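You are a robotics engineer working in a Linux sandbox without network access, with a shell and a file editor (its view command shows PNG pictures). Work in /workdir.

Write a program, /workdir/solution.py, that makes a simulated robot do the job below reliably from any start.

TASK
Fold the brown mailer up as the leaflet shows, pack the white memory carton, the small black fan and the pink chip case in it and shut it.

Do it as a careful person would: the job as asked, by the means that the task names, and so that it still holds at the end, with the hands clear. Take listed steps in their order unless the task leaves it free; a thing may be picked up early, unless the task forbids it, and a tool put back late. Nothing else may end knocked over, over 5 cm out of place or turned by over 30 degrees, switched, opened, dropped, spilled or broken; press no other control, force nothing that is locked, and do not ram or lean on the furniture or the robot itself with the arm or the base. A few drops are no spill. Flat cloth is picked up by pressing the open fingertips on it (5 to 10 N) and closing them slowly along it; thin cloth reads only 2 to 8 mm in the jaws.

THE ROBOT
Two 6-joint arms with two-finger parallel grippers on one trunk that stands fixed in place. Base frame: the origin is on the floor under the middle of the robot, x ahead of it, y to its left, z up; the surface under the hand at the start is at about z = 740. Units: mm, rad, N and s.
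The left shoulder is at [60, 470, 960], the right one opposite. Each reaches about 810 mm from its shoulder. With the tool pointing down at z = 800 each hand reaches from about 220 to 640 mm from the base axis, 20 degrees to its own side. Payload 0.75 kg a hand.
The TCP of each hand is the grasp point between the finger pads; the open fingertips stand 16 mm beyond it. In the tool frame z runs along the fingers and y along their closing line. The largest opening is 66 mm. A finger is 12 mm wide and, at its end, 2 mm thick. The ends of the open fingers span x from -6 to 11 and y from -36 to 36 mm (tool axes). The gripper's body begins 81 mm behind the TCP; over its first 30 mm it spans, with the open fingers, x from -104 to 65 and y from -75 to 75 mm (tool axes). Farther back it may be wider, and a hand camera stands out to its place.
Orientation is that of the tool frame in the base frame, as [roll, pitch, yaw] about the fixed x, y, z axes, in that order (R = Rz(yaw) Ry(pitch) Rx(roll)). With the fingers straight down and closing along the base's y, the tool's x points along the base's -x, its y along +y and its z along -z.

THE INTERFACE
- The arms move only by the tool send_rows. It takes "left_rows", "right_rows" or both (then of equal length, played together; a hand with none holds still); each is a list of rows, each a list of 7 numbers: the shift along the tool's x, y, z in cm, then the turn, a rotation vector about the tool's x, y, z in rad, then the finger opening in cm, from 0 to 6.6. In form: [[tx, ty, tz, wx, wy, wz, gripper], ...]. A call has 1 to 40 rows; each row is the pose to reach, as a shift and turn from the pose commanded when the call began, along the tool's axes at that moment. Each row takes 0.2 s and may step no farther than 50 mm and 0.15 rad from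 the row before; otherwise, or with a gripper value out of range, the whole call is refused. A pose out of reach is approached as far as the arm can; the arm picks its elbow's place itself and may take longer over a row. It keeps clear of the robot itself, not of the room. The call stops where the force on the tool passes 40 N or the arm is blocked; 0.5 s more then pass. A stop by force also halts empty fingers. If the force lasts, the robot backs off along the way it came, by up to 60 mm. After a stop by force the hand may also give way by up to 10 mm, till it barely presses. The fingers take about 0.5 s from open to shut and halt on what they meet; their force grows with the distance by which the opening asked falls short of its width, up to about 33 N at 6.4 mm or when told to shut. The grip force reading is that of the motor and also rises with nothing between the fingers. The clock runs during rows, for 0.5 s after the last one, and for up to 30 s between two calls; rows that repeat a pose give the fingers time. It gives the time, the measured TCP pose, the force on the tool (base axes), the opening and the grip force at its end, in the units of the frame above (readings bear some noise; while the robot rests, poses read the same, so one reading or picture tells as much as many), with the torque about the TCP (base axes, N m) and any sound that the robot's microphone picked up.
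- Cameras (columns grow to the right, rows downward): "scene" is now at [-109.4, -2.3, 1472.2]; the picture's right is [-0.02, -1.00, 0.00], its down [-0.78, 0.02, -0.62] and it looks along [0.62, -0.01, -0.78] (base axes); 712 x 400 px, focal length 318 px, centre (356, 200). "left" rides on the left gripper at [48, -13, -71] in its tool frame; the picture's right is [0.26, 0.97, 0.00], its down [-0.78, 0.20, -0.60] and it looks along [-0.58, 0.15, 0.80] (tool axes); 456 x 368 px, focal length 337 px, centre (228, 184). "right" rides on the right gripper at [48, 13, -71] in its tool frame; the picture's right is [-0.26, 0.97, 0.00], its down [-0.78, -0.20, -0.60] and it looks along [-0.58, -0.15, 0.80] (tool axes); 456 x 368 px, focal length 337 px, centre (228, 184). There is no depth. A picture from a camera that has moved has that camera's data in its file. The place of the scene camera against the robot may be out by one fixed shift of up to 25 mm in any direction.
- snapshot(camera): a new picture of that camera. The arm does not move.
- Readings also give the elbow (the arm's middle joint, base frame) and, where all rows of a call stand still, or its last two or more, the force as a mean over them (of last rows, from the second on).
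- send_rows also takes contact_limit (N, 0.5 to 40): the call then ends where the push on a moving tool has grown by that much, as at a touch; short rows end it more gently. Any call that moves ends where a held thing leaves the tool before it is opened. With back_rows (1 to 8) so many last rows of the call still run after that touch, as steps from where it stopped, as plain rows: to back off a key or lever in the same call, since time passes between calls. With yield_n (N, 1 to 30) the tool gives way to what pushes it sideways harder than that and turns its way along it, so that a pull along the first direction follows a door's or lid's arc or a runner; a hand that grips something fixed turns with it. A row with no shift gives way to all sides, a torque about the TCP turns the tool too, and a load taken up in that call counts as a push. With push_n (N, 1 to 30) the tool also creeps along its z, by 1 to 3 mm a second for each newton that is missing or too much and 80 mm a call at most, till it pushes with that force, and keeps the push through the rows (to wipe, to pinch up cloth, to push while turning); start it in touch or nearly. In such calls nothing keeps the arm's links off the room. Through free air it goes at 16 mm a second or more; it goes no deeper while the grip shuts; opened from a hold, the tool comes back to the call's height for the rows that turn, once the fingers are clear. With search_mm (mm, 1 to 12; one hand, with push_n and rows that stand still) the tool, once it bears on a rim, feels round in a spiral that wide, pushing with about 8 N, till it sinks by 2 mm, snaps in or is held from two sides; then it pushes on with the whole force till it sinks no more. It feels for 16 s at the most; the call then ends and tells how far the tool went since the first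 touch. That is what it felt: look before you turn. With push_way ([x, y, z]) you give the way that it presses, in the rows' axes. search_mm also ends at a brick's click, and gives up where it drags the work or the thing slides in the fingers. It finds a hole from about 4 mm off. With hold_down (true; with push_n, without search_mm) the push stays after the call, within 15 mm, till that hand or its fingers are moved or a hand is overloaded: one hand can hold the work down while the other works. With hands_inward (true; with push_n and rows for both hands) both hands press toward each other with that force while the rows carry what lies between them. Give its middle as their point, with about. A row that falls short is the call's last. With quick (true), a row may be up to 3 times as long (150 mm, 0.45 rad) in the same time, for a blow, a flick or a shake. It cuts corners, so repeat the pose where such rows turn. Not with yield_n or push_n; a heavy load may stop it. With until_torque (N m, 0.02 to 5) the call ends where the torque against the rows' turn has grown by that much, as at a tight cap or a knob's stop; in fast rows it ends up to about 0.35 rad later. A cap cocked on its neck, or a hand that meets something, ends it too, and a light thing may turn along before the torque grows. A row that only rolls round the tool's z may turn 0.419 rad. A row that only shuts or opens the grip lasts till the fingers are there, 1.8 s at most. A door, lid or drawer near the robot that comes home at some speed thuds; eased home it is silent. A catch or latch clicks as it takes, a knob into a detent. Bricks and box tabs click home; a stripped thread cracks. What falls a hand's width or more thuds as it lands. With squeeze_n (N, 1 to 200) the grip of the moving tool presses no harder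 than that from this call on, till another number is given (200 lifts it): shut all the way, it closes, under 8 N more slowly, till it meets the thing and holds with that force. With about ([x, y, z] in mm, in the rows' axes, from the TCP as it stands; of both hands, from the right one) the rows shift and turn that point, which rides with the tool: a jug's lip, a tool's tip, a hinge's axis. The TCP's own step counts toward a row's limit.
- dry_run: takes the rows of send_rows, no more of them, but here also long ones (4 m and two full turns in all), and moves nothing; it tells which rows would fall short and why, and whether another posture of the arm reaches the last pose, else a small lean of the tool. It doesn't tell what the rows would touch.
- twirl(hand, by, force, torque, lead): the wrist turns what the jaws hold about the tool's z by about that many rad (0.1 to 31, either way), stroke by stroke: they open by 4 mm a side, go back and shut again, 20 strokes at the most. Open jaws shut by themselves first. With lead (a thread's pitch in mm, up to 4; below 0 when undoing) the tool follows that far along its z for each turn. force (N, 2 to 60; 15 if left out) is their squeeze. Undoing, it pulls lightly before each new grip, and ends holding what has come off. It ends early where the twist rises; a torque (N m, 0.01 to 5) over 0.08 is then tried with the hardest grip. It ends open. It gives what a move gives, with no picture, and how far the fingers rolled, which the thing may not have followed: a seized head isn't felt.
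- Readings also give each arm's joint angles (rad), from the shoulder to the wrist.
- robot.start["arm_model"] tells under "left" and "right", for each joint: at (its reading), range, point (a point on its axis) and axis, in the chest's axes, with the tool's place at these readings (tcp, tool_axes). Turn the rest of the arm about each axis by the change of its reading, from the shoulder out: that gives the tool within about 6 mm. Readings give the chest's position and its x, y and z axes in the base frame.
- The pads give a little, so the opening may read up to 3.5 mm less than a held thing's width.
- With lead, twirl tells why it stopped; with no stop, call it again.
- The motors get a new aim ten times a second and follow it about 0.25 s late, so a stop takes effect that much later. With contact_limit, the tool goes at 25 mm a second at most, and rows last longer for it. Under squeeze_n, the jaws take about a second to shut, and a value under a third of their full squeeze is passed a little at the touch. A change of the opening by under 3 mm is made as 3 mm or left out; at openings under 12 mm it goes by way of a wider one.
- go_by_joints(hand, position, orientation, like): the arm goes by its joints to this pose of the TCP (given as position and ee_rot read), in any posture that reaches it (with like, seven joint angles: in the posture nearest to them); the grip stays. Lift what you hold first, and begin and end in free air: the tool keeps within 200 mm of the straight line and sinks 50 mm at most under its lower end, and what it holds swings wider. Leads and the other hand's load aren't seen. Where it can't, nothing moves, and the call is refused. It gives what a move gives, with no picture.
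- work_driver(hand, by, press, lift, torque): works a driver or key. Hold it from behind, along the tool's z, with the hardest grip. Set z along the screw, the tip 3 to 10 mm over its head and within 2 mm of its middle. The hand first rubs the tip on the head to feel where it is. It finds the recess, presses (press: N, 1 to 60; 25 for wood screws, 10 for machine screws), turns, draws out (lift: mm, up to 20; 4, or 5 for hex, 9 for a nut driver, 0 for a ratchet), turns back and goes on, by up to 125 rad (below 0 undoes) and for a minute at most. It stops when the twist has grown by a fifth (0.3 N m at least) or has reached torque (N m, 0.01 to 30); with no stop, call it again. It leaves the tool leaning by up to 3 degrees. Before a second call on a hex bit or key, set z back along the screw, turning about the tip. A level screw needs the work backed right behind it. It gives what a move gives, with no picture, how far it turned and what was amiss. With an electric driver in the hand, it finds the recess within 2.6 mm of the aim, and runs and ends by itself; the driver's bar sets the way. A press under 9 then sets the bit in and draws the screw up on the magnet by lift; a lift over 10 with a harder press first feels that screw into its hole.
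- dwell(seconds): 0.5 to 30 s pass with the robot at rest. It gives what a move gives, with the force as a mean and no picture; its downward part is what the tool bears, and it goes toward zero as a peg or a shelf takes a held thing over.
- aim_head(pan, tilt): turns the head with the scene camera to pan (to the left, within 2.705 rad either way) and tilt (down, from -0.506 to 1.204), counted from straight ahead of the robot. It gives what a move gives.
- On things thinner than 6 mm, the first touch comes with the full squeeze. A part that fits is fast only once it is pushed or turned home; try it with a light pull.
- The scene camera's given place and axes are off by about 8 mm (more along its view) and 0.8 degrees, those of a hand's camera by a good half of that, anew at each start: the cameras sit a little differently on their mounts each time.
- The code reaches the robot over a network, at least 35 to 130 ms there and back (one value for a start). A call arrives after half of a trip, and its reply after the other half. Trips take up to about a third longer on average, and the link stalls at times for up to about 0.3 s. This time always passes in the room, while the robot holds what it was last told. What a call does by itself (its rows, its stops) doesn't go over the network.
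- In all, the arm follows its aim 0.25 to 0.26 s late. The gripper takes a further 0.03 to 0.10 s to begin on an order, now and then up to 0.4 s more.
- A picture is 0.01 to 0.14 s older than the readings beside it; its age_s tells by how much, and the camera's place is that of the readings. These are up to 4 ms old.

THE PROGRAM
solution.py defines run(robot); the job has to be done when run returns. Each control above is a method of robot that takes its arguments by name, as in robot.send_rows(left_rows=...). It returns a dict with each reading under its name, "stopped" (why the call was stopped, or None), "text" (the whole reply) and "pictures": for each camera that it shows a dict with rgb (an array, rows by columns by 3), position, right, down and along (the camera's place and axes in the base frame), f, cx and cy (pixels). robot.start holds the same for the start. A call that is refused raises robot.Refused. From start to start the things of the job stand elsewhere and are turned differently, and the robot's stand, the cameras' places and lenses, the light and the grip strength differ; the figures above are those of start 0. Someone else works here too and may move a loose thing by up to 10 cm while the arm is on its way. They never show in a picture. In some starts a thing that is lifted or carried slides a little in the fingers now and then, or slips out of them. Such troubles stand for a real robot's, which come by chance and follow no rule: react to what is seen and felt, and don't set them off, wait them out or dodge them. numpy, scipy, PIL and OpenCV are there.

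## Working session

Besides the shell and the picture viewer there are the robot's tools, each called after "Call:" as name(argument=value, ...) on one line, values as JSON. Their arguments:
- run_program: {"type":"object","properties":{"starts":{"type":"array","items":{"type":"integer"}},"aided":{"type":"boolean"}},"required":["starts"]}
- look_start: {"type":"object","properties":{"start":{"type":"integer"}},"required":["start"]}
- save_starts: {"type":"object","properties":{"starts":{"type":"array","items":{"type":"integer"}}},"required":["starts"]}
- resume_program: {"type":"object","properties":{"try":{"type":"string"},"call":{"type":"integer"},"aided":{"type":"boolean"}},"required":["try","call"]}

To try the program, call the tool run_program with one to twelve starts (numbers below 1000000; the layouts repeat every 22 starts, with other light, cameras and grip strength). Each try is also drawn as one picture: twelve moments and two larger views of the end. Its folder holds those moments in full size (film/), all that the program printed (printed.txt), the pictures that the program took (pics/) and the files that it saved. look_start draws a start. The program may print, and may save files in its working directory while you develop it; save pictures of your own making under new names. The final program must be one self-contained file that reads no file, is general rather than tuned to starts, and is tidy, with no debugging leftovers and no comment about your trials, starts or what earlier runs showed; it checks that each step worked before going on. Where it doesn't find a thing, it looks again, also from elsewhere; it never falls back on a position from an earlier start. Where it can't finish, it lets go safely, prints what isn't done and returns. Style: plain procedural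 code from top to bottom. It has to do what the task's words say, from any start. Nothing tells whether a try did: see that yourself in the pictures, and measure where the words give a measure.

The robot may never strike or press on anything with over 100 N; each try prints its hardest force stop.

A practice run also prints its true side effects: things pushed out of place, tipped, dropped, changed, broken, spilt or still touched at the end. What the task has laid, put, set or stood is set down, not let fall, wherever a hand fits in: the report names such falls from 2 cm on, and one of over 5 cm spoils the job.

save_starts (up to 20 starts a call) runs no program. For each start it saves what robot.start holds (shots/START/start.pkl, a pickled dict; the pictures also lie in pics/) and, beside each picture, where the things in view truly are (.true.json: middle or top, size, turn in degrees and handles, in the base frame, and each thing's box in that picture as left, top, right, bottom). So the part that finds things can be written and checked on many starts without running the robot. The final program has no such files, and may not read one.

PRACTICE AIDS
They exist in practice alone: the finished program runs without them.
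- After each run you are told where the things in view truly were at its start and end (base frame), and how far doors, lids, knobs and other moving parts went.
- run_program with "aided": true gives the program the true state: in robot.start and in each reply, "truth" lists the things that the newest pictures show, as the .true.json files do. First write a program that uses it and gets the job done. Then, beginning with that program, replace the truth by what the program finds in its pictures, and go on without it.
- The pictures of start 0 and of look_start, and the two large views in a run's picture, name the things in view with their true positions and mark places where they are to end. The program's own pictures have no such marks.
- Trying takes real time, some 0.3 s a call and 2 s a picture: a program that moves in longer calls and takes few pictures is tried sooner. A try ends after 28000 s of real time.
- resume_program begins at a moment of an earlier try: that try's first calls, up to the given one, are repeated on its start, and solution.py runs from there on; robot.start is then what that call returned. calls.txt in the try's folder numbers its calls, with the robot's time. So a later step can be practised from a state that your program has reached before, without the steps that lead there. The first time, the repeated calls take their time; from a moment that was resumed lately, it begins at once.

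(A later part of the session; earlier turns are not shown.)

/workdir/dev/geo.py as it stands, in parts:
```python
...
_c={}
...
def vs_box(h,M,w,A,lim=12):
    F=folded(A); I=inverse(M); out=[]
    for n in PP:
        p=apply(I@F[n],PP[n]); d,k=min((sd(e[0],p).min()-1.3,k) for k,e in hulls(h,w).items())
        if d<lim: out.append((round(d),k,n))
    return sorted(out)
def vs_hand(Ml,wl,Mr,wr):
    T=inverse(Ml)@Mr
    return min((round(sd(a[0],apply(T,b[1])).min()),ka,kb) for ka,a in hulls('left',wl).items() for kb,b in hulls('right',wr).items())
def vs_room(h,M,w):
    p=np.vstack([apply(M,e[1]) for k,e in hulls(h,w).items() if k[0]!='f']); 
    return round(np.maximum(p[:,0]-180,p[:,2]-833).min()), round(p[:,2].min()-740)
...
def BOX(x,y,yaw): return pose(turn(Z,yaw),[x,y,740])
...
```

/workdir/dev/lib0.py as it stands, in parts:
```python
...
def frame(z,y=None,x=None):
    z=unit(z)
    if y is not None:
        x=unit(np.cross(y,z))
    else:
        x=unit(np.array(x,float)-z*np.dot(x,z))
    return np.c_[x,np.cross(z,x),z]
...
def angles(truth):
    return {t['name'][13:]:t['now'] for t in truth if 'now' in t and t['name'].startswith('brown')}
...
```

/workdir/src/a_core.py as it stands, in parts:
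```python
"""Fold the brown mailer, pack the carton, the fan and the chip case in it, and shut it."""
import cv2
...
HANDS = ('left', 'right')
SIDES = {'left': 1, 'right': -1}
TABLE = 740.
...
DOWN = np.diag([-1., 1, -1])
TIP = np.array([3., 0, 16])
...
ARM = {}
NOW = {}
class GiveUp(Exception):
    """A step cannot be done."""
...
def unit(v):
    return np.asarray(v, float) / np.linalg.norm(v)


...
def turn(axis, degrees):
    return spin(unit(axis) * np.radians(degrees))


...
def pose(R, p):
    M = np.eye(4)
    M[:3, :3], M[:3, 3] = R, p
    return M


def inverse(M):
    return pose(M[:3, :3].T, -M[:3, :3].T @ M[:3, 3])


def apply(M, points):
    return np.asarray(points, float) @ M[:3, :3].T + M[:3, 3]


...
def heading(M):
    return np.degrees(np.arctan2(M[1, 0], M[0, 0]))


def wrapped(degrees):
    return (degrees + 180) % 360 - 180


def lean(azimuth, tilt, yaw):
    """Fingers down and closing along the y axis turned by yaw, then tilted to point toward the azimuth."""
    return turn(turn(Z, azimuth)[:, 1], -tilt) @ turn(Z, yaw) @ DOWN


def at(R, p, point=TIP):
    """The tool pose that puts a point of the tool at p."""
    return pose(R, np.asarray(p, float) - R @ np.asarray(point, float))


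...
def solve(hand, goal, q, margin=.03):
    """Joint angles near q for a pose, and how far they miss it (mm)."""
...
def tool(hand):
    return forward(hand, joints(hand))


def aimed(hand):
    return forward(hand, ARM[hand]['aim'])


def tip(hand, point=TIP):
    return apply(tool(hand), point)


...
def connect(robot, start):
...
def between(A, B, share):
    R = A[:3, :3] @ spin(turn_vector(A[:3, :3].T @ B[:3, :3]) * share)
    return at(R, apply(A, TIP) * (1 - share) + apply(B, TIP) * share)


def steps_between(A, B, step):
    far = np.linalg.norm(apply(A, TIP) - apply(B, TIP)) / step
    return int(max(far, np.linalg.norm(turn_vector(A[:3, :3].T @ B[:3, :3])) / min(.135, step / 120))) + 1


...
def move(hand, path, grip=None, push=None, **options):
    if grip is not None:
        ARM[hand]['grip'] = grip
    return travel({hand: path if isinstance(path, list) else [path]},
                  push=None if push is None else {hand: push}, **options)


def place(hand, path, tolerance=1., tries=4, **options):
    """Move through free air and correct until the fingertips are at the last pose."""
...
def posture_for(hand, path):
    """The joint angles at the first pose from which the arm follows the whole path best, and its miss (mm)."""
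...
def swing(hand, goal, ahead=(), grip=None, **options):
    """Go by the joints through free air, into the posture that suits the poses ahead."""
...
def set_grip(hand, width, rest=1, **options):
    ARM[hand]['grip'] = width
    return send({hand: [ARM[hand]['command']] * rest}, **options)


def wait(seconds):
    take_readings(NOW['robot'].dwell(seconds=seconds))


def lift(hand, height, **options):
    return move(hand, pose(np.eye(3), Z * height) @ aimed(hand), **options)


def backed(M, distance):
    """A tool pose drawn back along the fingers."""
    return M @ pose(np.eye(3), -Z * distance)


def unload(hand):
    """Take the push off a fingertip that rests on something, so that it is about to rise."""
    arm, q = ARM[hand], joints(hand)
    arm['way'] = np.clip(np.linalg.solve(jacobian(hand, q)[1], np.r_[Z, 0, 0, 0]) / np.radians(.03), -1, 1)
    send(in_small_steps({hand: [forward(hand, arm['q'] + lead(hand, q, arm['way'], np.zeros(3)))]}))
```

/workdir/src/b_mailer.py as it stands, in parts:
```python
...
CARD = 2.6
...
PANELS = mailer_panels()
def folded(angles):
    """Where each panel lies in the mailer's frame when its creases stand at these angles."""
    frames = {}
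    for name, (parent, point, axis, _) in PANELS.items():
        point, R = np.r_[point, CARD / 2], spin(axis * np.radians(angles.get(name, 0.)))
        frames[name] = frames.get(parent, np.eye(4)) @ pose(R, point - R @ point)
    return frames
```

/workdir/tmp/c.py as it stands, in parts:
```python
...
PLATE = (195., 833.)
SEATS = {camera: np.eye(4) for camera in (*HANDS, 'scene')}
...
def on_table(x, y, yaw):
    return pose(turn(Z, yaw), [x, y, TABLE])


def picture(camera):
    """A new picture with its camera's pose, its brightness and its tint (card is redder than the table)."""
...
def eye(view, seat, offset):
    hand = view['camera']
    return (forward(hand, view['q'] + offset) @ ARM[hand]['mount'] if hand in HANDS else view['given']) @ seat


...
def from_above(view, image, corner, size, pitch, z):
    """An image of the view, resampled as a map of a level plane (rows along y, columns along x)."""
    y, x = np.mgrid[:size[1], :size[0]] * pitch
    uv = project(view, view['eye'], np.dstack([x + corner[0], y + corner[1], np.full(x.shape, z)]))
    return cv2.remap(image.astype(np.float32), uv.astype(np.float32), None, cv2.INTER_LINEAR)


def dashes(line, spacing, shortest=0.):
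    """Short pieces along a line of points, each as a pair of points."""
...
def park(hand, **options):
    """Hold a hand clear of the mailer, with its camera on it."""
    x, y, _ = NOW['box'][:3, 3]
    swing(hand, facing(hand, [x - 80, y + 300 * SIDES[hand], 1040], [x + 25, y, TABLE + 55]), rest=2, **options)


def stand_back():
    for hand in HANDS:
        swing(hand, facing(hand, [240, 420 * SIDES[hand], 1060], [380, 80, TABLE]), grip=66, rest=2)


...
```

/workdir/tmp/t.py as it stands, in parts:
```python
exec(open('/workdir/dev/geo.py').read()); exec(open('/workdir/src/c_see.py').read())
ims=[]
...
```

```bash
cd /workdir && cat > src/d_look.py <<'EOF'

# ---------------------------------------------------------------- following the mailer

def track(views, doubtful):
    raise GiveUp('no tracker')


def look(holder=None, **expected):
    """Bring the mailer's pose and its creases up to date; the creases just worked on come with their likely angles."""
    expected = {name.replace('_', ' '): angle for name, angle in expected.items()}
    NOW['angles'].update(expected)
    for hand in HANDS:
        if hand != holder:
            park(hand)
    views = [picture(camera) for camera in SEATS]
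    track(views, list(expected))
    chart_obstacles(views[-1])


def angle(name):
    return NOW['angles'].get(name, 0.)


# ---------------------------------------------------------------- room on the table

CHART = dict(corner=np.array([0., -600]), size=(225, 325), pitch=4.)
RIMS = {name: dashes(np.c_[outline + outline[:1], np.full(len(outline) + 1, CARD / 2)], 8)[:, 0]
        for name, (_, _, _, outline) in PANELS.items()}


def chart_obstacles(scene):
    """Keep a map of the distance to the blue things on the table: the board and the cloth."""
    blue = np.log((scene['rgb'][..., 2] + 10) / (scene['rgb'][..., 0] + 10)) > .42
    chart = cv2.morphologyEx(from_above(scene, blue, z=TABLE + 8, **CHART), cv2.MORPH_OPEN, np.ones((3, 3))) > .5
    NOW['blue'] = NOW.get('blue', chart) | chart
    NOW['room'] = cv2.distanceTransform((~NOW['blue']).astype(np.uint8), cv2.DIST_L2, 5) * CHART['pitch']


def spot(x, y, yaw):
    """The pose nearest to the wished one to which the mailer can slide without meeting anything."""
    frames = folded(NOW['angles'])
    points = np.concatenate([apply(frames[name], RIMS[name]) for name in PANELS])
    points = points[points[:, 2] < 30]
    here = np.r_[NOW['box'][:2, 3], heading(NOW['box'])]

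    def room(where):
        cells = (apply(on_table(*where), points)[:, :2] - CHART['corner']) / CHART['pitch']
        return map_coordinates(NOW['room'], cells.T[::-1], order=1, mode='nearest')

    def cost(shift):
        goal = np.add((x, y, yaw), shift)
        crowding = sum(np.maximum(12 * share - room(here + (goal - here) * share), 0).sum() for share in (.4, .7, 1))
        return np.abs(shift) @ [2, 1, 4] + 3 * crowding
    shifts = [(dx, dy, turned) for dx in (0, -15, -30) for dy in range(0, 131, 10) for turned in (0, -6, -12)]
    return on_table(*np.add((x, y, yaw), min(shifts, key=cost)))
EOF
cat > src/e_fold.py <<'EOF'

# ---------------------------------------------------------------- handling the mailer

def on_box(R, p, point=TIP):
    """The tool pose that puts a point of the tool at p, with R and p given in the mailer's frame."""
    return NOW['box'] @ at(R, p, point)


def on_panel(panel, point, angles):
    return apply(folded(angles)[panel], point)


def on_lid(back, lid, r, v):
    return on_panel('lid', [121.9 + r, v, CARD / 2], dict(back=back, lid=lid))


def fingertip(side, width):
    return np.array([3., side * width / 2, 16])


def low_finger(R, width):
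    return fingertip(-np.sign(R[2, 1]), width)


def press(hand, R, p, force, grip, point=TIP):
    p = np.asarray(p, float)
    swing(hand, on_box(R, p + 65 * Z, point), [on_box(R, p, point)], grip=grip, squeeze_n=200)
    place(hand, on_box(R, p + 8 * Z, point))
    move(hand, on_box(R, p, point), step=6, push=-force * Z)


def hold_down(u, v, force, grip):
    """Press on the flat card with the right hand, leaning it as its reach asks."""
    reach = apply(NOW['box'], [u, v, 0])[:2] - ARM['right']['points'][0][:2]
    azimuth = np.degrees(np.arctan2(reach[1], reach[0])) - heading(NOW['box'])
    press('right', lean(azimuth, np.clip((np.linalg.norm(reach) - 560) / 3.3, 30, 50), azimuth), [u, v, CARD], force, grip)


def leave(hand, *shifts, **options):
    """Move a hand by shifts given in the mailer's frame, one after the other."""
    start = aimed(hand)
    move(hand, [pose(np.eye(3), NOW['box'][:3, :3] @ shift) @ start for shift in np.cumsum(shifts, 0)], **options)


def carry(hand, x, y, yaw, force=0):
    """Slide the mailer by the part that a hand holds."""
    goal = spot(x, y, yaw)
    move(hand, goal @ inverse(NOW['box']) @ aimed(hand), step=15, push=-force * Z)
    NOW['box'] = goal


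def holds(hand, thinnest=1., thickest=5.):
    return thinnest < ARM[hand]['width'] < thickest


def require(done, what):
    if not done:
        raise GiveUp(what)


# ---------------------------------------------------------------- the front and back walls

def lay_out():
    """Drag the flat blank to where both hands can work on it."""
    x, p = max(325, NOW['box'][0, 3] - 60), [35, 0, CARD]
    for _ in range(3):
        goal = spot(x, 150, -5)
        if np.linalg.norm((goal - NOW['box'])[:2, 3]) < 20 and abs(heading(inverse(goal) @ NOW['box'])) < 6:
            return
        press('left', DOWN, p, 15, 66)
        target = goal @ at(DOWN, p)
        move('left', target, step=8, push=7 * unit((target - tool('left'))[:3, 3]) - 15 * Z)
        move('left', backed(tool('left'), 70))
        NOW['box'] = goal
        look()


def crack_lid():
    """Close a fingertip on the edge of the left wing and lift it until the lid's crease gives."""
    R, inward, edge = lean(199, 4, 109), turn(Z, 199)[:, 0], np.array([220.8, 113, 0])
    press('left', R, edge - 4 * inward - 1.5 * Z, 1, 66, low_finger(R, 66))
    unload('left')
    set_grip('left', 20, rest=3, squeeze_n=10)
    u, v, _ = edge + 19 * inward
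    move('left', [on_box(lean(199, min(25, 4 + 1.5 * a), 109),
                         [59, np.interp(a, [10, 35], [v, 110]), 0] + np.interp(a, [10, 35], [u - 59, 140]) * turn(Y, -a)[:, 0],
                         low_finger(R, 20)) for a in range(3, 46, 3)], step=4, rest=0)
    lift('left', 30)
    look('right', lid=11, back=0)


def stand_lid_up():
    """Push the raised wing's edge up with one finger, slide along to the lid and pinch it."""
    contact = low_finger(lean(199, 22, 109), 50) - 16 * Z
    path = []
    for a in np.linspace(np.clip(angle('back') + angle('lid'), 11, 80), 90, 17):
        R = lean(np.interp(a, [20, 80], [199, 180]), np.interp(a, [40, 90], [22, 0]), np.interp(a, [20, 80], [109, 90]))
        back = np.interp(a, [10, 60, 90], [0, 10, 14])
        path.append(on_box(R, on_lid(back, a - back, np.interp(a, [10, 30], [96, 94]), 113), contact))
    outside = pose(np.eye(3), NOW['box'][:3, :3] @ [16, 2, -1.5]) @ path[0]
    swing('left', pose(np.eye(3), 65 * Z) @ outside, path, grip=50, squeeze_n=200)
    place('left', outside, tolerance=2)
    move('left', path, step=10, rest=0)
    R = lean(0, 0, 90)
    move('left', [on_box(R, on_lid(14, 76, 94, 48), contact), on_box(R, [122, 48, 96])], step=15)
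    set_grip('left', 0, rest=2)
    NOW['angles'].update(back=7, lid=82)


def take_lid():
    hold_down(-28, -30, 20, 66)
    for _ in range(5):
        if angle('back') + angle('lid') < 6:
            crack_lid()
            continue
        stand_lid_up()
        if holds('left'):
            leave('right', [0, 0, 15], [-30, -80, 60])
            return
        leave('left', [0, 0, 0], [0, 120, 20], grip=66)
        look('right', lid=40, back=2)
    raise GiveUp('the lid does not come up')


def crease_front():
    """With the front wall pressed flat, lift the base by the lid: that breaks the front crease."""
    def lifted(a):
        return on_box(lean(180, np.interp(a, [0, 60], [0, 8]), 90),
                      [-59 + np.interp(a, [0, 60], [0, 12]), 48, 89] + 178 * turn(Y, -a)[:, 0])
    for _ in range(3):
        hold_down(-80, -40, 15, 0)
        move('left', [lifted(a) for a in range(8, 65, 8)], step=12)
        wait(5)
        leave('right', [0, 0, 10], [-30, -40, 58])
        move('left', [lifted(a) for a in (48, 32, 16, 0)], step=15)
        look('left', front=32, back=7, lid=82)
        if angle('front') > 22:
            return
    raise GiveUp('the front wall does not crease')


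def lid_grip(back):
    """The left hand's pose, pinching the lid, that holds the back wall at an angle."""
    upright = np.interp(back, [10, 60, 110, 130, 160], [90, 78, 78, 85, 105])
    lag = np.interp(back, [10, 80, 105, 130], [0, 11, 11, 6])
    return on_box(lean(180, 90 - upright + lag, 90), on_lid(back, upright - back, 86, 48))


def raise_back():
    hold_down(-20, -45, 20, 66)
    forward_push = NOW['box'][:3, :3] @ [-3, 0, 0]
    move('left', [lid_grip(a) for a in (*range(5, 96, 15), 104)], step=12, push=forward_push)
    move('left', lid_grip(120), step=12, push=forward_push - 4 * Z)
    leave('right', [0, -5, 20], [-20, -70, 60], [-30, -50, 50])
    move('left', lid_grip(135), step=10, push=-6 * Z)
    look('left', back=125, lid=-40)


def overfold_back():
    """Card springs back by two fifths, so the wall goes far past upright and stays there a while."""
    move('left', [lid_grip(a) for a in (135, 145)], step=10, push=-6 * Z)
    for back, seconds in ((152, 4), (157, 4), (161, 8)):
        move('left', lid_grip(back), step=10, push=-10 * Z)
        wait(seconds)
    move('left', [lid_grip(a) for a in (150, 135, 120)] + [on_box(lean(180, 12, 90), on_lid(100, -22, 86, 48))], step=15)
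    set_grip('left', 66, rest=2)
    leave('left', [8, 30, 5], [0, 100, 5], [-60, 30, 10])
    look(back=90, lid=-24, left_back_ear=-35, right_back_ear=-35)


def front_grip(front, sideways=0, high=2):
    """The left hand's pose, pinching the front wall, that holds it at an angle."""
    return on_box(turn(Y, front - 90) @ lean(-90, sideways, -90),
                  on_panel('front', [-59 - 44, 55, CARD / 2], dict(front=front)) + high * Z)


def take_front():
    """Pinch the front wall's raised edge and turn the wall upright; the hand then leans out of the way."""
    R = lean(0, 32, -90)
    edge = on_panel('front', [-122, 55, CARD / 2], NOW['angles'])

    def over(depth):
        return on_box(R, edge + (4 - .1 * depth) * turn(Y, -32)[:, 0] + depth * R[:, 2])
    swing('left', over(-70), [over(19), front_grip(105), front_grip(90, 33)], grip=44, squeeze_n=200)
    place('left', [over(-15), over(19)], tolerance=2)
    set_grip('left', 0, rest=2)
    lift('left', 24, step=8)
    require(holds('left', 1, 8), 'the front wall is not in the fingers')
    move('left', [front_grip(a) for a in (65, 80, 95, 105)], step=12)
    move('left', front_grip(90), step=15)
    move('left', [front_grip(90, sideways, 0) for sideways in (10, 20, 33)], step=15, push=-4 * Z)
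    look('left', front=88)


def fold_walls():
    lay_out()
    take_lid()
    carry('left', 370, 175, -15)
    look('left', back=7, lid=82)
    crease_front()
    raise_back()
    carry('left', 415, 150, -24, 4)
    look('left', back=125, lid=-40)
    overfold_back()
    require(angle('back') > 78, 'the back wall does not stay up')
    take_front()


# ---------------------------------------------------------------- the ears and the side walls

def behind_ear(side, wall, ear, high, out, gap):
    """A point behind an ear that stands at an angle on its upright wall."""
    name = '%s %s ear' % (side, wall)
    return on_panel(name, [(59 + high) * (1 if wall == 'back' else -1), SIDES[side] * (95 + out), CARD / 2 - gap],
                    {wall: 88, name: ear})


def fold_front_ear(hand):
    R = lean(-85, 28, -115) if hand == 'left' else lean(85, 28, 150)

    def behind(ear, high=30, out=40, gap=10):
        return on_box(R, behind_ear(hand, 'front', ear, high, out, gap))
    swing(hand, behind(0, 90, 75, 22), [behind(0), behind(156)], grip=0, squeeze_n=200)
    place(hand, behind(0, gap=22), tolerance=3)
    move(hand, [behind(ear) for ear in (*range(0, 121, 20), 135, 150, 156)], step=12)
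    wait(8)
    move(hand, [behind(ear, gap=12) for ear in (140, 120, 100, 80, 60)] + [behind(60, 60, 90, 15)], step=20)


def fold_back_ear(hand):
    """The closed fingers go in under the wing, behind the ear, and sweep it round."""
    s = SIDES[hand]
    R = lean(-90 * s, 48, -150 * s)

    def behind(ear, gap=6):
        return on_box(lean(-s * np.interp(ear, [50, 150], [88, 72]), np.interp(ear, [50, 120], [46, 40]), -150 * s),
                      behind_ear(hand, 'back', ear, 20, 42, gap))

    def beside(u, v, z):
        return on_box(R, [u, s * v, z])
    swing(hand, beside(60, 215, 70), [beside(118, 122, 17), behind(50), behind(156)], grip=0)
    place(hand, [beside(118, 170, 36), beside(118, 122, 17)], tolerance=3)
    move(hand, [beside(95, 130, 17), beside(70, 137, 17)] + [behind(ear) for ear in (25, 50, 75, 100, 120, 135, 150, 156)], step=12)
    wait(8)
    move(hand, [behind(ear, 12) for ear in (140, 120, 100, 80)] + [beside(20, 190, 50), beside(10, 210, 100)], step=20)


def raise_side(hand, holder, pivot):
    """The holder tips the mailer, a finger goes under the side flap, and lifts it against the ears."""
    s, held = SIDES[hand], aimed(holder)
    R = lean(-112 * s, 40, -22 * s)
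    finger = low_finger(R, 66)

    def under(outer, out):
        return on_box(R, on_panel(hand + ' outer', [25, s * (98.25 + out), 0], {hand + ' outer': outer}), finger)

    def beside(v, z):
        return on_box(R, [25, s * v, z], finger)
    swing(hand, beside(265, 80), [under(0, 112), under(97, 100)], grip=66)
    tipping = turn(X, s * np.degrees(64 / (229 + pivot)))
    axis = np.array([0, -s * pivot, 0])
    move(holder, NOW['box'] @ pose(tipping, axis - tipping @ axis) @ inverse(NOW['box']) @ held, step=10)
    place(hand, [beside(245, 36), beside(232, 24), beside(210, 15)], tolerance=3)
    move(holder, held, step=10, push=-10 * Z)
    move(hand, [under(a, np.interp(a, [7, 40, 90], [113, 110, 100])) for a in (14, 20, 28, 36, 48, 60, 75, 90, 97)], step=12)
    wait(3)
    move(hand, [under(a, 105) for a in (75, 55, 35)] + [under(35, 150), beside(280, 140)], step=20)


def roll_side(hand):
    """One finger rolls the flap over the ears, both squeeze it, and a push down clicks its tabs home."""
    s, R = SIDES[hand], lean(0, 0, 180)

    def inner_finger(v, z, width=66):
        return on_box(R, [0, s * v, z], fingertip(-s * np.sign(R[1, 1]), width))
    swing(hand, inner_finger(230, 120), [inner_finger(62, 28)], grip=66, squeeze_n=200)
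    place(hand, inner_finger(215, 68), tolerance=3)
    move(hand, [inner_finger(*p) for p in ((180, 75), (150, 92), (120, 102), (100, 104), (80, 101), (62, 92), (54, 76), (52, 56))], step=12)
    for v, z, width in ((54, 50, 54), (58, 36, 46), (64, 24, 38), (72, 18, 30)):
        move(hand, inner_finger(v, z, width), grip=width, step=10, rest=2)
    move(hand, on_box(R, [0, s * 94, 23]), grip=0, step=3)
    heard = NOW['reply']['text']
    set_grip(hand, 0, rest=3)
    heard += NOW['reply']['text']
    for z in (17, 12):
        if 'click' not in heard:
            move(hand, on_box(R, [0, s * 94, z]), rest=3, step=4, push=-5 * Z, squeeze_n=6)
            heard += NOW['reply']['text']
    move(hand, on_box(R, [0, s * 94, 23]), rest=3, squeeze_n=200)
    return 'click' in heard and holds(hand, 5, 12)


def fold_side(hand, holder, pivot, rolling_place=None):
    fold_front_ear(hand)
    fold_back_ear(hand)
    look(holder, **{hand + ' front ear': 88, hand + ' back ear': 88})
    require(min(angle(hand + ' front ear'), angle(hand + ' back ear')) > 65, 'the %s ears do not stay in' % hand)
    raise_side(hand, holder, pivot)
    NOW['angles'][hand + ' outer'] = 46
    if rolling_place:
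        carry(holder, *rolling_place, 5)
    look(holder, **{hand + ' outer': 46})
    require(angle(hand + ' outer') > 30, 'the %s flap does not come up' % hand)
    require(roll_side(hand), 'the %s wall does not lock' % hand)
    NOW['angles'].update({hand + ' outer': 90, hand + ' top': 82, hand + ' inner': 98,
                          hand + ' front ear': 90, hand + ' back ear': 90})


def fold_sides():
    fold_side('right', 'left', 229, (345, 100, 0))
    set_grip('left', 24, rest=2)
    move('left', backed(aimed('left'), 75))
    carry('right', 365, 105, -5, 5)
    look('right', front=87, back=88, lid=-12)
    fold_side('left', 'right', 99)
EOF
python3 - <<'EOF'
import json,glob
for n in range(20):
    f=sorted(glob.glob(f'/workdir/shots/{n}/pics/*scene*.true.json'))[0]; T={t['name']:t for t in json.load(open(f))['things']}
    if n==0: print(T['white memory carton'],T['small black fan'],T['pink chip case'],T['order board'],sep='\n')
    print(n,*[(round(T[k]['centre'][0]),round(T[k]['centre'][1]),round(T[k]['yaw'])) if k in T else None for k in ('white memory carton','small black fan','pink chip case','order board')])
EOF
```

```text
{'name': 'white memory carton', 'centre': [370.0, -131.0, 756.0], 'size': [92.0, 40.0, 17.0], 'yaw': -86.0, 'tilt': 0, 'foot_top_z': [748.0, 765.0], 'box': [379, 218, 416, 236]}
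{'name': 'small black fan', 'centre': [285.0, -136.0, 756.0], 'size': [50.0, 50.0, 16.0], 'yaw': -82.0, 'tilt': 0, 'foot_top_z': [748.0, 764.0], 'box': [391, 244, 415, 267]}
{'name': 'pink chip case', 'centre': [451.0, -126.0, 756.0], 'size': [62.0, 42.0, 16.0], 'yaw': -91.0, 'tilt': 0, 'foot_top_z': [748.0, 764.0], 'box': [381, 196, 404, 210]}
{'name': 'order board', 'centre': [370.0, -131.0, 744.0], 'size': [130.0, 290.0, 8.0], 'yaw': -86.0, 'tilt': 0, 'foot_top_z': [740.0, 748.0], 'box': [367, 187, 433, 282]}
0 (370, -131, -86) (285, -136, -82) (451, -126, -91) (370, -131, -86)
1 (521, -195, 10) (536, -279, 14) (507, -114, 5) None
2 (478, -255, 60) (551, -298, 64) (407, -214, 55) (478, -255, 60)
3 (469, -188, -84) (385, -197, -80) (551, -179, -89) (469, -188, -84)
4 (384, -255, -125) (315, -206, -121) (451, -302, -130) (384, -255, -125)
5 (486, -197, 32) (531, -269, 36) (443, -128, 27) (486, -197, 32)
6 (401, -261, -85) (316, -269, -81) (482, -254, -90) (401, -261, -85)
7 (506, -163, -3) (503, -248, 1) (510, -81, -8) None
8 (524, -154, -95) (440, -146, -91) (606, -161, -100) None
9 (445, -147, 27) (483, -223, 31) (408, -74, 22) (445, -147, 27)
10 (429, -253, -68) (350, -284, -64) (505, -223, -73) (429, -253, -68)
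11 (510, -237, -176) (505, -153, -172) (516, -319, 179) (510, -237, -176)
12 (403, -336, 160) (432, -256, 164) (376, -414, 155) (403, -336, 160)
13 (499, -176, -161) (471, -95, -157) (526, -253, -166) (499, -176, -161)
14 (505, -231, -85) (420, -239, -81) (587, -223, -90) (505, -231, -85)
15 (419, -257, -76) (336, -278, -72) (498, -236, -81) (419, -257, -76)
16 (499, -107, 80) (583, -122, 84) (419, -92, 75) None
17 (410, -237, -112) (331, -206, -108) (486, -268, -117) (410, -237, -112)
18 (503, -183, -127) (435, -131, -123) (568, -233, -132) None
19 (438, -331, -119) (364, -290, -115) (510, -371, -124) None
```

```bash
cd /workdir && python3 - <<'EOF'
import cv2,glob,json,numpy as np
ims=[]
for n in range(20):
    f=sorted(glob.glob(f'shots/{n}/pics/*scene.png'))[0]; im=cv2.imread(f)
    T={t['name']:t for t in json.load(open(f[:-4]+'.true.json'))['things']}
    b=T['white memory carton']['box']; cx,cy=(b[0]+b[2])//2,(b[1]+b[3])//2
    c=im[max(0,cy-60):max(0,cy-60)+120,cx-75:cx+75]; ims.append(cv2.resize(c,(300,240),interpolation=cv2.INTER_CUBIC))
cv2.imwrite('tmp/a.png',np.vstack([np.hstack(ims[i:i+5]) for i in range(0,20,5)]))
EOF
```

```text
(no output)
```

View /workdir/tmp/a.png

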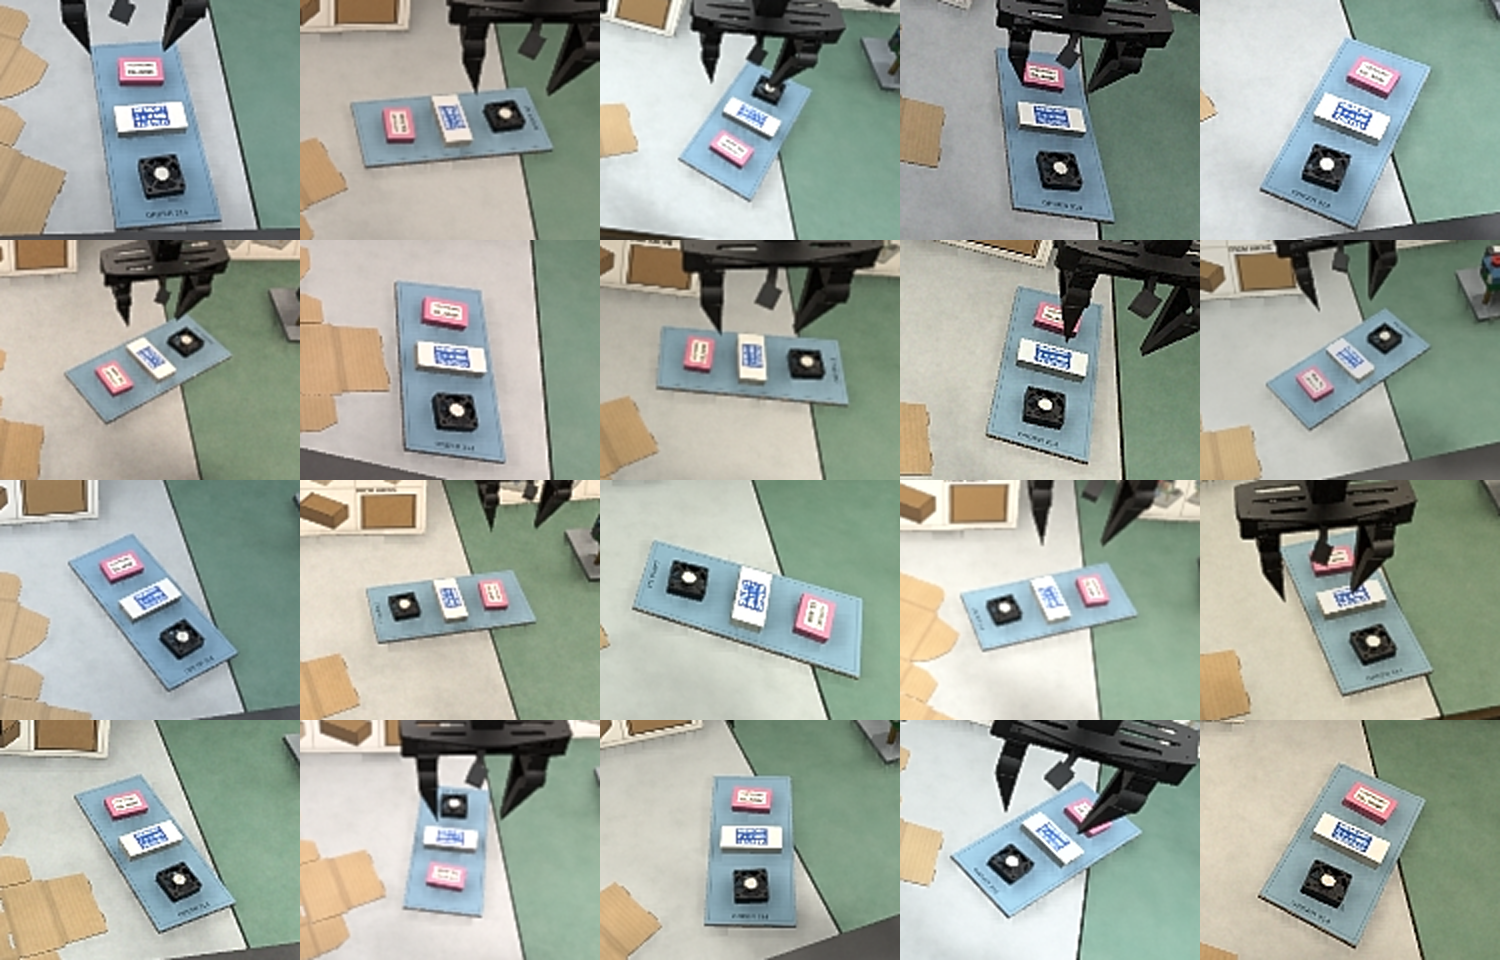

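```bash
cd /workdir && cat > src/f_pack.py <<'EOF'

# ---------------------------------------------------------------- packing

ITEMS = {'memory carton': dict(size=(92, 40, 17), place=-42), 'fan': dict(size=(50, 50, 16), place=36),
         'chip case': dict(size=(62, 42, 16), place=-5.5)}
HAND_BODY = np.array([(x, y, z) for x, half in ((-104, 28), (-34, 75), (24, 75), (63, 28)) for y in (-half, half) for z in (-78, -135)])


def match_item(view, name, near, reach):
    raise GiveUp('no item finder')


def find_item(name):
    stand_back()
    item, score = match_item(picture('scene'), name, [450, -150], 330)
    require(score > .5, 'the %s is not to be seen' % name)
    return item


def raised(M, height):
    return pose(np.eye(3), height * Z) @ M


def way_into_box(name, item, grip):
    """The right hand's poses from over an item to over its place in the mailer, and that place."""
    goal = NOW['box'] @ pose(np.eye(3), [3, ITEMS[name]['place'], CARD]) @ grip
    start, end = raised(item @ grip, 35), raised(goal, 80)
    return [raised(between(start, end, share), 50 * min(share, 1 - share)) for share in np.linspace(0, 1, 7)] + [goal]


def choose_grip(name, item):
    """Of the ways to take an item across its width, the one that the arm follows best: the item's turn and the grip."""
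    length, width, _ = ITEMS[name]['size']
    choices = []
    for turned in range(0, 360, 90 if length == width else 180):
        for tilt in (8, 15, 22):
            grip, taken = at(lean(0, tilt, 180), [0, 0, 3.5 + tilt / 12]), item @ pose(turn(Z, turned), np.zeros(3))
            q, miss = posture_for('right', [taken @ grip, *way_into_box(name, taken, grip)])
            body = apply(taken @ grip, HAND_BODY)
            crowded = np.minimum(PLATE[0] + 10 - body[:, 0], PLATE[1] + 20 - body[:, 2]).max() > 0
            choices.append((miss + 50 * crowded + tilt / 20 + .5 * abs(q[5]) + (abs(q[4]) < .3), turned, grip))
    return min(choices, key=lambda choice: choice[0])[1:]


def pick(name):
    """Take an item, looking again from just over it; gives its pose and the grip."""
    item = find_item(name)
    for _ in range(4):
        turned, grip = choose_grip(name, item)
        item = item @ pose(turn(Z, turned), np.zeros(3))
        lift_clear('right')
        swing('right', raised(item @ grip, 110), [item @ grip, *way_into_box(name, item, grip)], grip=66, squeeze_n=200)
        place('right', raised(item @ grip, 55), tolerance=3, rest=2)
        seen, score = match_item(picture('right'), name, item[:3, 3], 130)
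        period = 90 if name == 'fan' else 180
        twist = (heading(inverse(item) @ seen) + period / 2) % period - period / 2
        moved = np.linalg.norm((seen - item)[:2, 3])
        item = pose(turn(Z, heading(item) + twist), seen[:3, 3]) if score > .5 else find_item(name)
        if score > .5 and moved < 20 and abs(twist) < 20:
            place('right', raised(item @ grip, 22), tolerance=1.5)
            place('right', item @ grip, tolerance=1.5, tries=2, step=10)
            set_grip('right', 0, rest=3)
            return item, grip
    raise GiveUp('the %s does not stay where it is seen' % name)


def lift_clear(hand):
    low = TABLE + 110 - tip(hand)[2]
    if low > 0:
        lift(hand, low)


def make_room():
    """Open the fingers between the carton and the fan, to leave a gap for the chip case."""
    R, v = lean(0, 12, 180), ITEMS['chip case']['place']
    place('right', [on_box(R, [3, v, 80]), on_box(R, [3, v, 30])], grip=0, tolerance=1.5)
    place('right', on_box(R, [3, v, 8]), tolerance=1.5, tries=2, step=10)
    for width in (20, 34, 48):
        set_grip('right', width, rest=2)
    move('right', on_box(R, [3, v, 90]), grip=40)


def pack(name):
    width = ITEMS[name]['size'][1]
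    for _ in range(4):
        item, grip = pick(name)
        *way, goal = way_into_box(name, item, grip)
        if holds('right', width - 6, width + 4) and move('right', way, step=20) and holds('right', width - 6, width + 4):
            place('right', raised(goal, 24), tolerance=1.5, step=15)
            move('right', goal, step=6, push=-2 * Z)
            set_grip('right', ARM['right']['width'] + 8, rest=3)
            lift('right', 85, step=15)
            picture('right')
            return
        set_grip('right', 66, rest=2)
        lift_clear('right')
    raise GiveUp('the %s does not stay in the fingers' % name)


def let_go_of_wall(hand):
    set_grip(hand, 30, rest=2)
    leave(hand, [0, 0, 85], [-20, 80 * SIDES[hand], 40])


def take_wall(hand):
    R, v = lean(0, 0, 180), 94 * SIDES[hand]
    swing(hand, on_box(R, [-10, v * 1.6, 130]), [on_box(R, [0, v, 40])], grip=34, squeeze_n=200)
    place(hand, [on_box(R, [0, v, 100]), on_box(R, [0, v, 75])], tolerance=2)
    move(hand, on_box(R, [0, v, 38]), step=12)
    set_grip(hand, 0, rest=3)
    require(holds(hand, 5, 12), 'the %s wall is not in the fingers' % hand)


def pack_all():
    let_go_of_wall('right')
    park('right')
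    carry('left', 345, 85, 35, 3)
    let_go_of_wall('left')
    look(front=87, back=88, lid=-12)
    pack('memory carton')
    pack('fan')
    make_room()
    pack('chip case')
    look()
EOF
cat > src/g_shut.py <<'EOF'

# ---------------------------------------------------------------- the wings, the tuck and the lid

def tuck_grip(lid, tuck, v, yaw, sideways=0, depth=22):
    """The pose of a hand that pinches the tuck, leaning sideways toward the side that it is not on."""
    point = on_panel('tuck', [236.1 + depth, v, CARD / 2], dict(back=88, lid=lid, tuck=tuck))
    return on_box(turn(Y, 2 - lid - tuck) @ lean(yaw, sideways, yaw), point)


def fold_wing(hand, holder):
    """One hand holds the lid upright by the tuck; the other sweeps a wing far round with closed fingers."""
    s, lid = SIDES[hand], angle('back') + angle('lid') - 88
    R = lean(-80 * s, 70, -80 * s)

    def holding(lid):
        return tuck_grip(lid, 0, -45 * s, 90 * s, 45, 25)

    def behind(wing, out=36, gap=6):
        return on_box(R, on_panel(hand + ' wing', [190, s * (87.3 + out), CARD / 2 - gap], {'back': 88, hand + ' wing': wing}))
    swing(holder, backed(holding(lid), 75), [holding(0)], grip=66, squeeze_n=200)
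    place(holder, holding(lid), tolerance=3)
    set_grip(holder, 0, rest=3)
    require(holds(holder), 'the tuck is not in the fingers')
    move(holder, holding(0), step=10, push=-5 * Z)
    start = min(angle(hand + ' wing'), 0) - 5
    swing(hand, behind(start, 110, 25), [behind(-20), behind(166)], grip=0, squeeze_n=200)
    place(hand, behind(start, gap=18), tolerance=3)
    move(hand, [behind(wing) for wing in (*range(0, 141, 20), 155, 166)], step=12)
    wait(10)
    move(hand, [behind(wing, gap=10) for wing in (140, 120, 100, 80, 60)] + [behind(50, 110, 15)], step=20)
    set_grip(holder, 66, rest=2)
    move(holder, backed(holding(0), 80))
    look(lid=-10, **{hand + ' wing': 90})


def hold_wall(height, force=0):
    """The right hand's open fingertips on the top of the right wall."""
    return on_box(lean(85, 55, 85), [0, -94, height], [8, 0, 16])


def fold_tuck():
    """Pinch the tuck, fold it over, and bring the lid forward with it."""
    swing('right', raised(hold_wall(64), 45), grip=56)
    place('right', hold_wall(72), tolerance=1.5)
    move('right', hold_wall(64), step=6, push=-7 * Z)
    lid = angle('back') + angle('lid') - 88
    path = [tuck_grip(*angles, 30, -90) for angles in
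            ((0, 0), (-3, 15), (-5, 30), (-8, 50), (-12, 70), (-16, 90), (-20, 108), (-10, 98), (5, 83), (20, 68), (34, 54))]
    swing('left', backed(tuck_grip(lid, 0, 30, -90), 60), path, grip=56, squeeze_n=200)
    place('left', tuck_grip(lid, 0, 30, -90), tolerance=3)
    set_grip('left', 0, rest=3)
    require(holds('left'), 'the tuck is not in the fingers')
    move('left', path[:7], step=12, push=-2 * Z)
    move('left', path[7:], step=12, push=-2 * Z)
    set_grip('left', 40, rest=3)
    move('left', backed(aimed('left'), 45))
    lift('left', 75)
    look('right', lid=6, tuck=54, back=90)


def shut_lid():
    """The front fingertip steers the tuck in behind the front wall; the rear one presses the lid home."""
    def on_tuck(lid, tuck, tilt, high=0):
        point = on_panel('tuck', [236.1 + 30, 35, 0], dict(back=90, lid=lid, tuck=tuck))
        return on_box(turn(Y, -tilt) @ lean(0, 0, -90), point + high * Z, fingertip(-1, 56))

    def on_top(lid, tilt, width):
        point = on_panel('lid', [121.9 + 62, 35, 0], dict(back=90, lid=lid))
        return on_box(turn(Y, -tilt) @ lean(0, 0, -90), point, fingertip(1, width + 2))
    lid, tuck = angle('back') + angle('lid') - 90, angle('tuck')
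    path = [on_tuck(*stage) for stage in ((lid, tuck, 0), (lid + 10, tuck + 16, 0), (28, 90, 0), (40, 108, 0),
                                          (50, 115, 5), (60, 115, 10), (68, 115, 15))]
    swing('left', on_tuck(lid, tuck, 10, 42), path, grip=54)
    place('left', on_tuck(lid, tuck, 0, 10), tolerance=2)
    move('left', path, step=8)
    move('left', on_top(69, 12, 54), step=8)
    move('left', on_top(70, 0, 66), grip=66, step=8)
    move('left', [on_top(lid, 0, 66) for lid in (78, 85, 91)], step=5, push=-4 * Z, rest=3)
    lift('left', 70)
    leave('right', [0, -6, 16], [0, -100, 50])
    look(lid=90, tuck=92, back=90)


def shut():
    take_wall('left')
    carry('left', 402, 100, 0, 3)
    let_go_of_wall('left')
    look()
    fold_wing('left', 'right')
    fold_wing('right', 'left')
    fold_tuck()
    shut_lid()
    require(angle('back') + angle('lid') > 174, 'the lid is not shut')


def do_job():
    calibrate()
    NOW['angles'] = {}
    look()
    fold_walls()
    fold_sides()
    pack_all()
    shut()
EOF
cat > dev/fake.py <<'EOF'
# offline: play the choreography on a perfect robot; report reach, clearance
import sys,glob,json,time
exec(open('/workdir/dev/geo.py').read())
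_track=track
for f in sorted(glob.glob('/workdir/src/[c-g]_*.py')): exec(open(f).read())
FULL='-f' in sys.argv
def caller():
    f=sys._getframe(2); n=[]
    while f and f.f_code.co_name!='<module>':
        if f.f_code.co_name not in('travel','move','place','lift','leave','send'): n.append(f.f_code.co_name)
        f=f.f_back
    return n
def lead(*a): return np.zeros(6)
SEEN={}
def note(k,v,txt):
    if k not in SEEN or v<SEEN[k][0]: SEEN[k]=(v,txt)
def send(commands,**o):
    c=caller(); where='<'.join(c[:3]); n=max(map(len,commands.values())); NOW['t']+=.2*n+.6
    for h,P in commands.items():
        arm=ARM[h]; q=arm['q']; g='left' if h=='right' else 'right'; lo,hi=arm['range'].T
        for i,M in enumerate(P):
            q0=q; q,m=solve(h,M,q)
            if np.abs(q-q0).max()>.35: note((where,h,'jump'),-np.abs(q-q0).max(),'%.2f q5 %.2f'%(np.abs(q-q0).max(),q[4]))
            mg=np.minimum(q-lo,hi-q)
            if mg.min()<.035: note((where,h,'limit'),mg.min(),'q%d'%(mg.argmin()+1))
            if i%2 and i<len(P)-1: continue
            w=round(arm['grip']/10)*10; r,z=vs_room(h,M,w)
            if r<15: note((where,h,'plate'),r,r)
            if z<30: note((where,h,'table'),z,z)
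            if np.linalg.norm(M[:3,3]-tool(g)[:3,3])<330 and FULL:
                a,b=(M,w),(tool(g),round(ARM[g]['grip']/10)*10); hh=vs_hand(*a,*b) if h=='left' else vs_hand(*b,*a)
                if hh[0]<18: note((where,h,'hand'),hh[0],hh)
            if FULL and (c[0]=='swing' or 'let_go' in c[0] or c[0] in('pack','make_room','take_wall')) and M[2,3]<1100:
                for d,k,p in vs_box(h,inverse(NOW['box'])@M,w,NOW['angles'],15 if c[0]=='swing' else 4): note((where,h,p),d,(d,k))
        if np.abs(q-arm['aim']).max()>.1 and len(P)>3: note((where,h,'branch'),-1,(q-arm['aim']).round(2))
        arm.update(q=arm['aim'].copy(),command=P[-1],width=arm['grip'])
    return True
def travel(paths,step=25.,push=None,rest=1,_t=travel,**o):
    for h,P in paths.items():
        q=ARM[h]['aim']
        for M in P:
            q,m=solve(h,M,q)
            if m>1: note(('<'.join(caller()[:3]),h,'miss'),-m,round(m))
    return _t(paths,step,push,rest,**o)
def anchor(h): pass
def wait(s): NOW['t']+=s
def holds(*a): return True
def unload(h): pass
def track(v,d): pass
_pic=picture
def picture(c): return None
def chart_obstacles(v,_c=chart_obstacles): pass
def calibrate(): stand_back()
def match_item(v,name,near,reach):
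    t=[t for t in TH if name in t['name']][0]; return pose(turn(Z,t['yaw']),[*t['centre'][:2],748]),1
def carry(h,*a,_c=carry): _c(h,*a); POSES.append((*NOW['box'][:2,3].round().astype(int).tolist(),round(heading(NOW['box']))))
def take_lid(_c=take_lid): POSES.append((*NOW['box'][:2,3].round().astype(int).tolist(),round(heading(NOW['box'])))); _c()
class R0:
    def snapshot(s,camera): return S
for n in [int(a) for a in sys.argv[1:] if a[0]!='-']:
    S=pickle.load(open(f'/workdir/shots/{n}/start.pkl','rb')); NOW.clear(); connect(R0(),S); SEEN.clear(); POSES=[]
    TH=json.load(open(sorted(glob.glob(f'/workdir/shots/{n}/pics/*scene*.true.json'))[0]))['things']
    m=[t for t in TH if t['name']=='brown mailer'][0]; NOW['box']=BOX(*m['centre'][:2],wrapped(m['yaw']+90)); NOW['t']=0; NOW['reply']=dict(text='click')
    chart_obstacles.__defaults__[0](_pic('scene'))
    try: do_job()
    except GiveUp as e:
        import traceback; print('GIVEUP',e,[f.name for f in traceback.extract_tb(sys.exc_info()[2])][2:])
    print(n,'t',round(NOW['t']),str(POSES).replace(' ',''))
    for k,(v,t) in SEEN.items(): print('   ',*k,t)
EOF
time python3 dev/fake.py -f 6
```

```text
Traceback (most recent call last):
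  File "/workdir/dev/fake.py", line 65, in <module>
    try: do_job()
         ~~~~~~^^
  File "<string>", line 97, in do_job
  File "/workdir/dev/fake.py", line 53, in calibrate
    def calibrate(): stand_back()
                     ~~~~~~~~~~^^
  File "<string>", line 206, in stand_back
  File "<string>", line 297, in swing
  File "<string>", line 254, in move
  File "/workdir/dev/fake.py", line 44, in travel
    return _t(paths,step,push,rest,**o)
  File "<string>", line 248, in travel
  File "/workdir/dev/fake.py", line 34, in send
    for d,k,p in vs_box(h,inverse(NOW['box'])@M,w,NOW['angles'],15 if c[0]=='swing' else 4): note((where,h,p),d,(d,k))
                                                  ~~~^^^^^^^^^^
KeyError: 'angles'

real	0m0.812s
user	0m0.764s
sys	0m0.137s
```

```bash
cd /workdir && sed -i "s/NOW\['t'\]=0;/NOW['t']=0; NOW['angles']={};/" dev/fake.py && time python3 dev/fake.py -f 6
```

```text
GIVEUP a place is out of reach of the right hand ['fold_sides', 'fold_side', 'fold_back_ear', 'move', 'travel', 'travel']
6 t 197 [(325,150,-5),(370,175,-15),(415,150,-24)]
    press<hold_down<take_lid right plate 14
    stand_lid_up<take_lid<take_lid left limit q2
    press<hold_down<crease_front right plate 4
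    crease_front<fold_walls<do_job right plate 6
    take_front<fold_walls<do_job left jump 0.64 q5 0.20
    fold_front_ear<fold_side<fold_sides right plate 3
    fold_back_ear<fold_side<fold_sides right table 24
real	0m4.772s
user	0m4.919s
sys	0m0.052s
```

```bash
cd /workdir && cat > tmp/t1.py <<'EOF'
exec(open('/workdir/dev/geo.py').read())
import glob
_track=track
for f in sorted(glob.glob('/workdir/src/[c-g]_*.py')): exec(open(f).read())
np.set_printoptions(precision=2)
def qs(h,path):
    D=[path[0]]
    for M in path[1:]:
        n=steps_between(D[-1],M,20); A=D[-1]; D+=[between(A,M,(i+1)/n) for i in range(n)]
    q,m=posture_for(h,D); Q=[q]; miss=0
    for M in D: q,e=solve(h,M,q); Q.append(q); miss=max(miss,e)
    Q=np.array(Q); lo,hi=ARM[h]['range'].T
    return 'miss %.0f q5 %.2f..%.2f q4 %.1f..%.1f q6 %.1f..%.1f step %.2f mg %.2f'%(miss,Q[:,4].min(),Q[:,4].max(),Q[:,3].min(),Q[:,3].max(),Q[:,5].min(),Q[:,5].max(),abs(np.diff(Q,axis=0)).max(),np.minimum(Q-lo,hi-Q).min())
if __name__=='__main__':
  for B in ((415,150,-24),(415,200,-24),(405,150,-10),(390,170,-5),(400,230,-15)):
    NOW['box']=BOX(*B); s=-1; hand='right'
    for az,t in (((88,72),(46,40)),((95,85),(50,46)),((88,72),(54,50))):
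        R = lean(90, t[0]+2, 150)
        behind=lambda ear,gap=6: on_box(lean(np.interp(ear,[50,150],az),np.interp(ear,[50,120],t),150),behind_ear(hand,'back',ear,20,42,gap))
        bs=lambda u,v,z: on_box(R,[u,s*v,z])
        P=[bs(60,215,70),bs(118,170,36),bs(118,122,17),bs(95,130,17),bs(70,137,17)]+[behind(e) for e in (25,50,75,100,120,135,150,156)]
        print(B,az,t,qs(hand,P),'room',min(vs_room(hand,M,0)[1] for M in P))
EOF
python3 tmp/t1.py
```

```text
(415, 150, -24) (88, 72) (46, 40) miss 0 q5 -0.35..0.32 q4 -1.5..-0.3 q6 -0.9..0.3 step 1.27 mg 0.30 room 24
(415, 150, -24) (95, 85) (50, 46) miss 0 q5 -0.43..-0.10 q4 -2.5..-0.8 q6 -0.6..1.3 step 0.59 mg 0.32 room 15
(415, 150, -24) (88, 72) (54, 50) miss 0 q5 -0.53..-0.13 q4 -1.0..1.5 q6 -2.7..-0.4 step 0.60 mg 0.31 room 7
(415, 200, -24) (88, 72) (46, 40) miss 65 q5 0.09..0.50 q4 -0.3..2.1 q6 -3.0..-0.9 step 1.32 mg 0.03 room 24
(415, 200, -24) (95, 85) (50, 46) miss 0 q5 -0.33..-0.13 q4 -3.0..-0.8 q6 -0.5..1.9 step 0.76 mg 0.03 room 15
(415, 200, -24) (88, 72) (54, 50) miss 83 q5 -0.43..-0.09 q4 -1.1..2.2 q6 -3.0..-0.2 step 1.16 mg 0.03 room 7
(405, 150, -10) (88, 72) (46, 40) miss 12 q5 0.25..0.59 q4 0.2..1.5 q6 -3.0..-1.7 step 0.41 mg 0.03 room 24
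(405, 150, -10) (95, 85) (50, 46) miss 46 q5 0.34..0.61 q4 1.0..1.6 q6 -3.0..-2.4 step 0.18 mg 0.03 room 15
(405, 150, -10) (88, 72) (54, 50) miss 42 q5 0.09..0.66 q4 1.5..2.0 q6 2.8..3.0 step 0.13 mg 0.03 room 7
(390, 170, -5) (88, 72) (46, 40) miss 0 q5 0.33..0.66 q4 0.3..1.3 q6 -3.0..-1.8 step 0.31 mg 0.07 room 24
(390, 170, -5) (95, 85) (50, 46) miss 23 q5 0.43..0.67 q4 0.9..1.5 q6 -3.0..-2.4 step 0.15 mg 0.03 room 15
(390, 170, -5) (88, 72) (54, 50) miss 51 q5 0.16..0.70 q4 1.2..1.8 q6 -3.0..-2.7 step 0.18 mg 0.03 room 7
(400, 230, -15) (88, 72) (46, 40) miss 18 q5 0.25..0.60 q4 -0.1..1.5 q6 -2.9..-1.2 step 0.49 mg 0.03 room 24
(400, 230, -15) (95, 85) (50, 46) miss 34 q5 0.30..0.43 q4 0.4..1.8 q6 -3.0..-1.6 step 0.34 mg 0.03 room 15
(400, 230, -15) (88, 72) (54, 50) miss 78 q5 0.08..0.46 q4 -0.3..2.0 q6 -3.0..-1.0 step 0.95 mg 0.03 room 7
```

```bash
cd /workdir && cat > tmp/t2.py <<'EOF'
exec(open('/workdir/tmp/t1.py').read().split("if __name__")[0])
class R0:
    def snapshot(s,camera): return S
F=folded({'back':90,'front':90,'lid':-12}); pts=np.concatenate([apply(F[n],RIMS[n]) for n in PANELS]); pts=pts[pts[:,2]<30]
C=[(x,yaw) for yaw in (-24,-12,0,10) for x in (340,380,415)]; print(C)
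for n in range(20):
    S=pickle.load(open(f'/workdir/shots/{n}/start.pkl','rb')); NOW.clear(); connect(R0(),S); chart_obstacles(picture('scene'))
    out=[]
    for x,yaw in C:
        for y in range(0,350,5):
            c=(apply(on_table(x,y,yaw),pts)[:,:2]-CHART['corner'])/4
            if map_coordinates(NOW['room'],c.T[::-1],order=1).min()>8: break
        out.append(y)
    print(n,out)
EOF
python3 tmp/t2.py
```

```text
[(340, -24), (380, -24), (415, -24), (340, -12), (380, -12), (415, -12), (340, 0), (380, 0), (415, 0), (340, 10), (380, 10), (415, 10)]
0 [0, 5, 0, 65, 0, 0, 0, 0, 0, 0, 0, 65]
1 [0, 0, 0, 0, 0, 0, 0, 0, 0, 0, 0, 0]
2 [0, 0, 0, 0, 0, 0, 0, 0, 0, 0, 0, 0]
3 [0, 0, 0, 0, 0, 0, 0, 0, 60, 0, 50, 0]
4 [0, 0, 0, 0, 0, 0, 0, 0, 0, 0, 0, 0]
5 [0, 0, 0, 0, 0, 0, 0, 0, 0, 0, 0, 0]
6 [0, 0, 0, 0, 0, 0, 0, 0, 0, 0, 0, 0]
7 [0, 0, 0, 0, 0, 0, 0, 0, 0, 0, 0, 0]
8 [0, 0, 0, 0, 0, 0, 0, 0, 0, 0, 0, 0]
9 [0, 0, 0, 0, 0, 0, 0, 0, 0, 0, 0, 0]
10 [0, 0, 0, 0, 0, 0, 0, 0, 10, 0, 0, 10]
11 [0, 0, 0, 0, 0, 0, 0, 0, 0, 0, 0, 0]
12 [0, 0, 0, 0, 0, 0, 0, 0, 0, 0, 0, 0]
13 [0, 0, 0, 0, 0, 0, 0, 0, 0, 0, 0, 0]
14 [0, 0, 0, 0, 0, 0, 0, 0, 0, 0, 0, 0]
15 [0, 0, 0, 0, 0, 0, 0, 0, 0, 0, 0, 0]
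16 [0, 0, 0, 0, 0, 0, 0, 0, 0, 0, 0, 0]
17 [0, 0, 0, 0, 0, 0, 0, 0, 0, 0, 0, 0]
18 [0, 0, 0, 0, 0, 0, 0, 0, 0, 0, 0, 0]
19 [0, 0, 0, 0, 0, 0, 0, 0, 0, 0, 0, 0]
```

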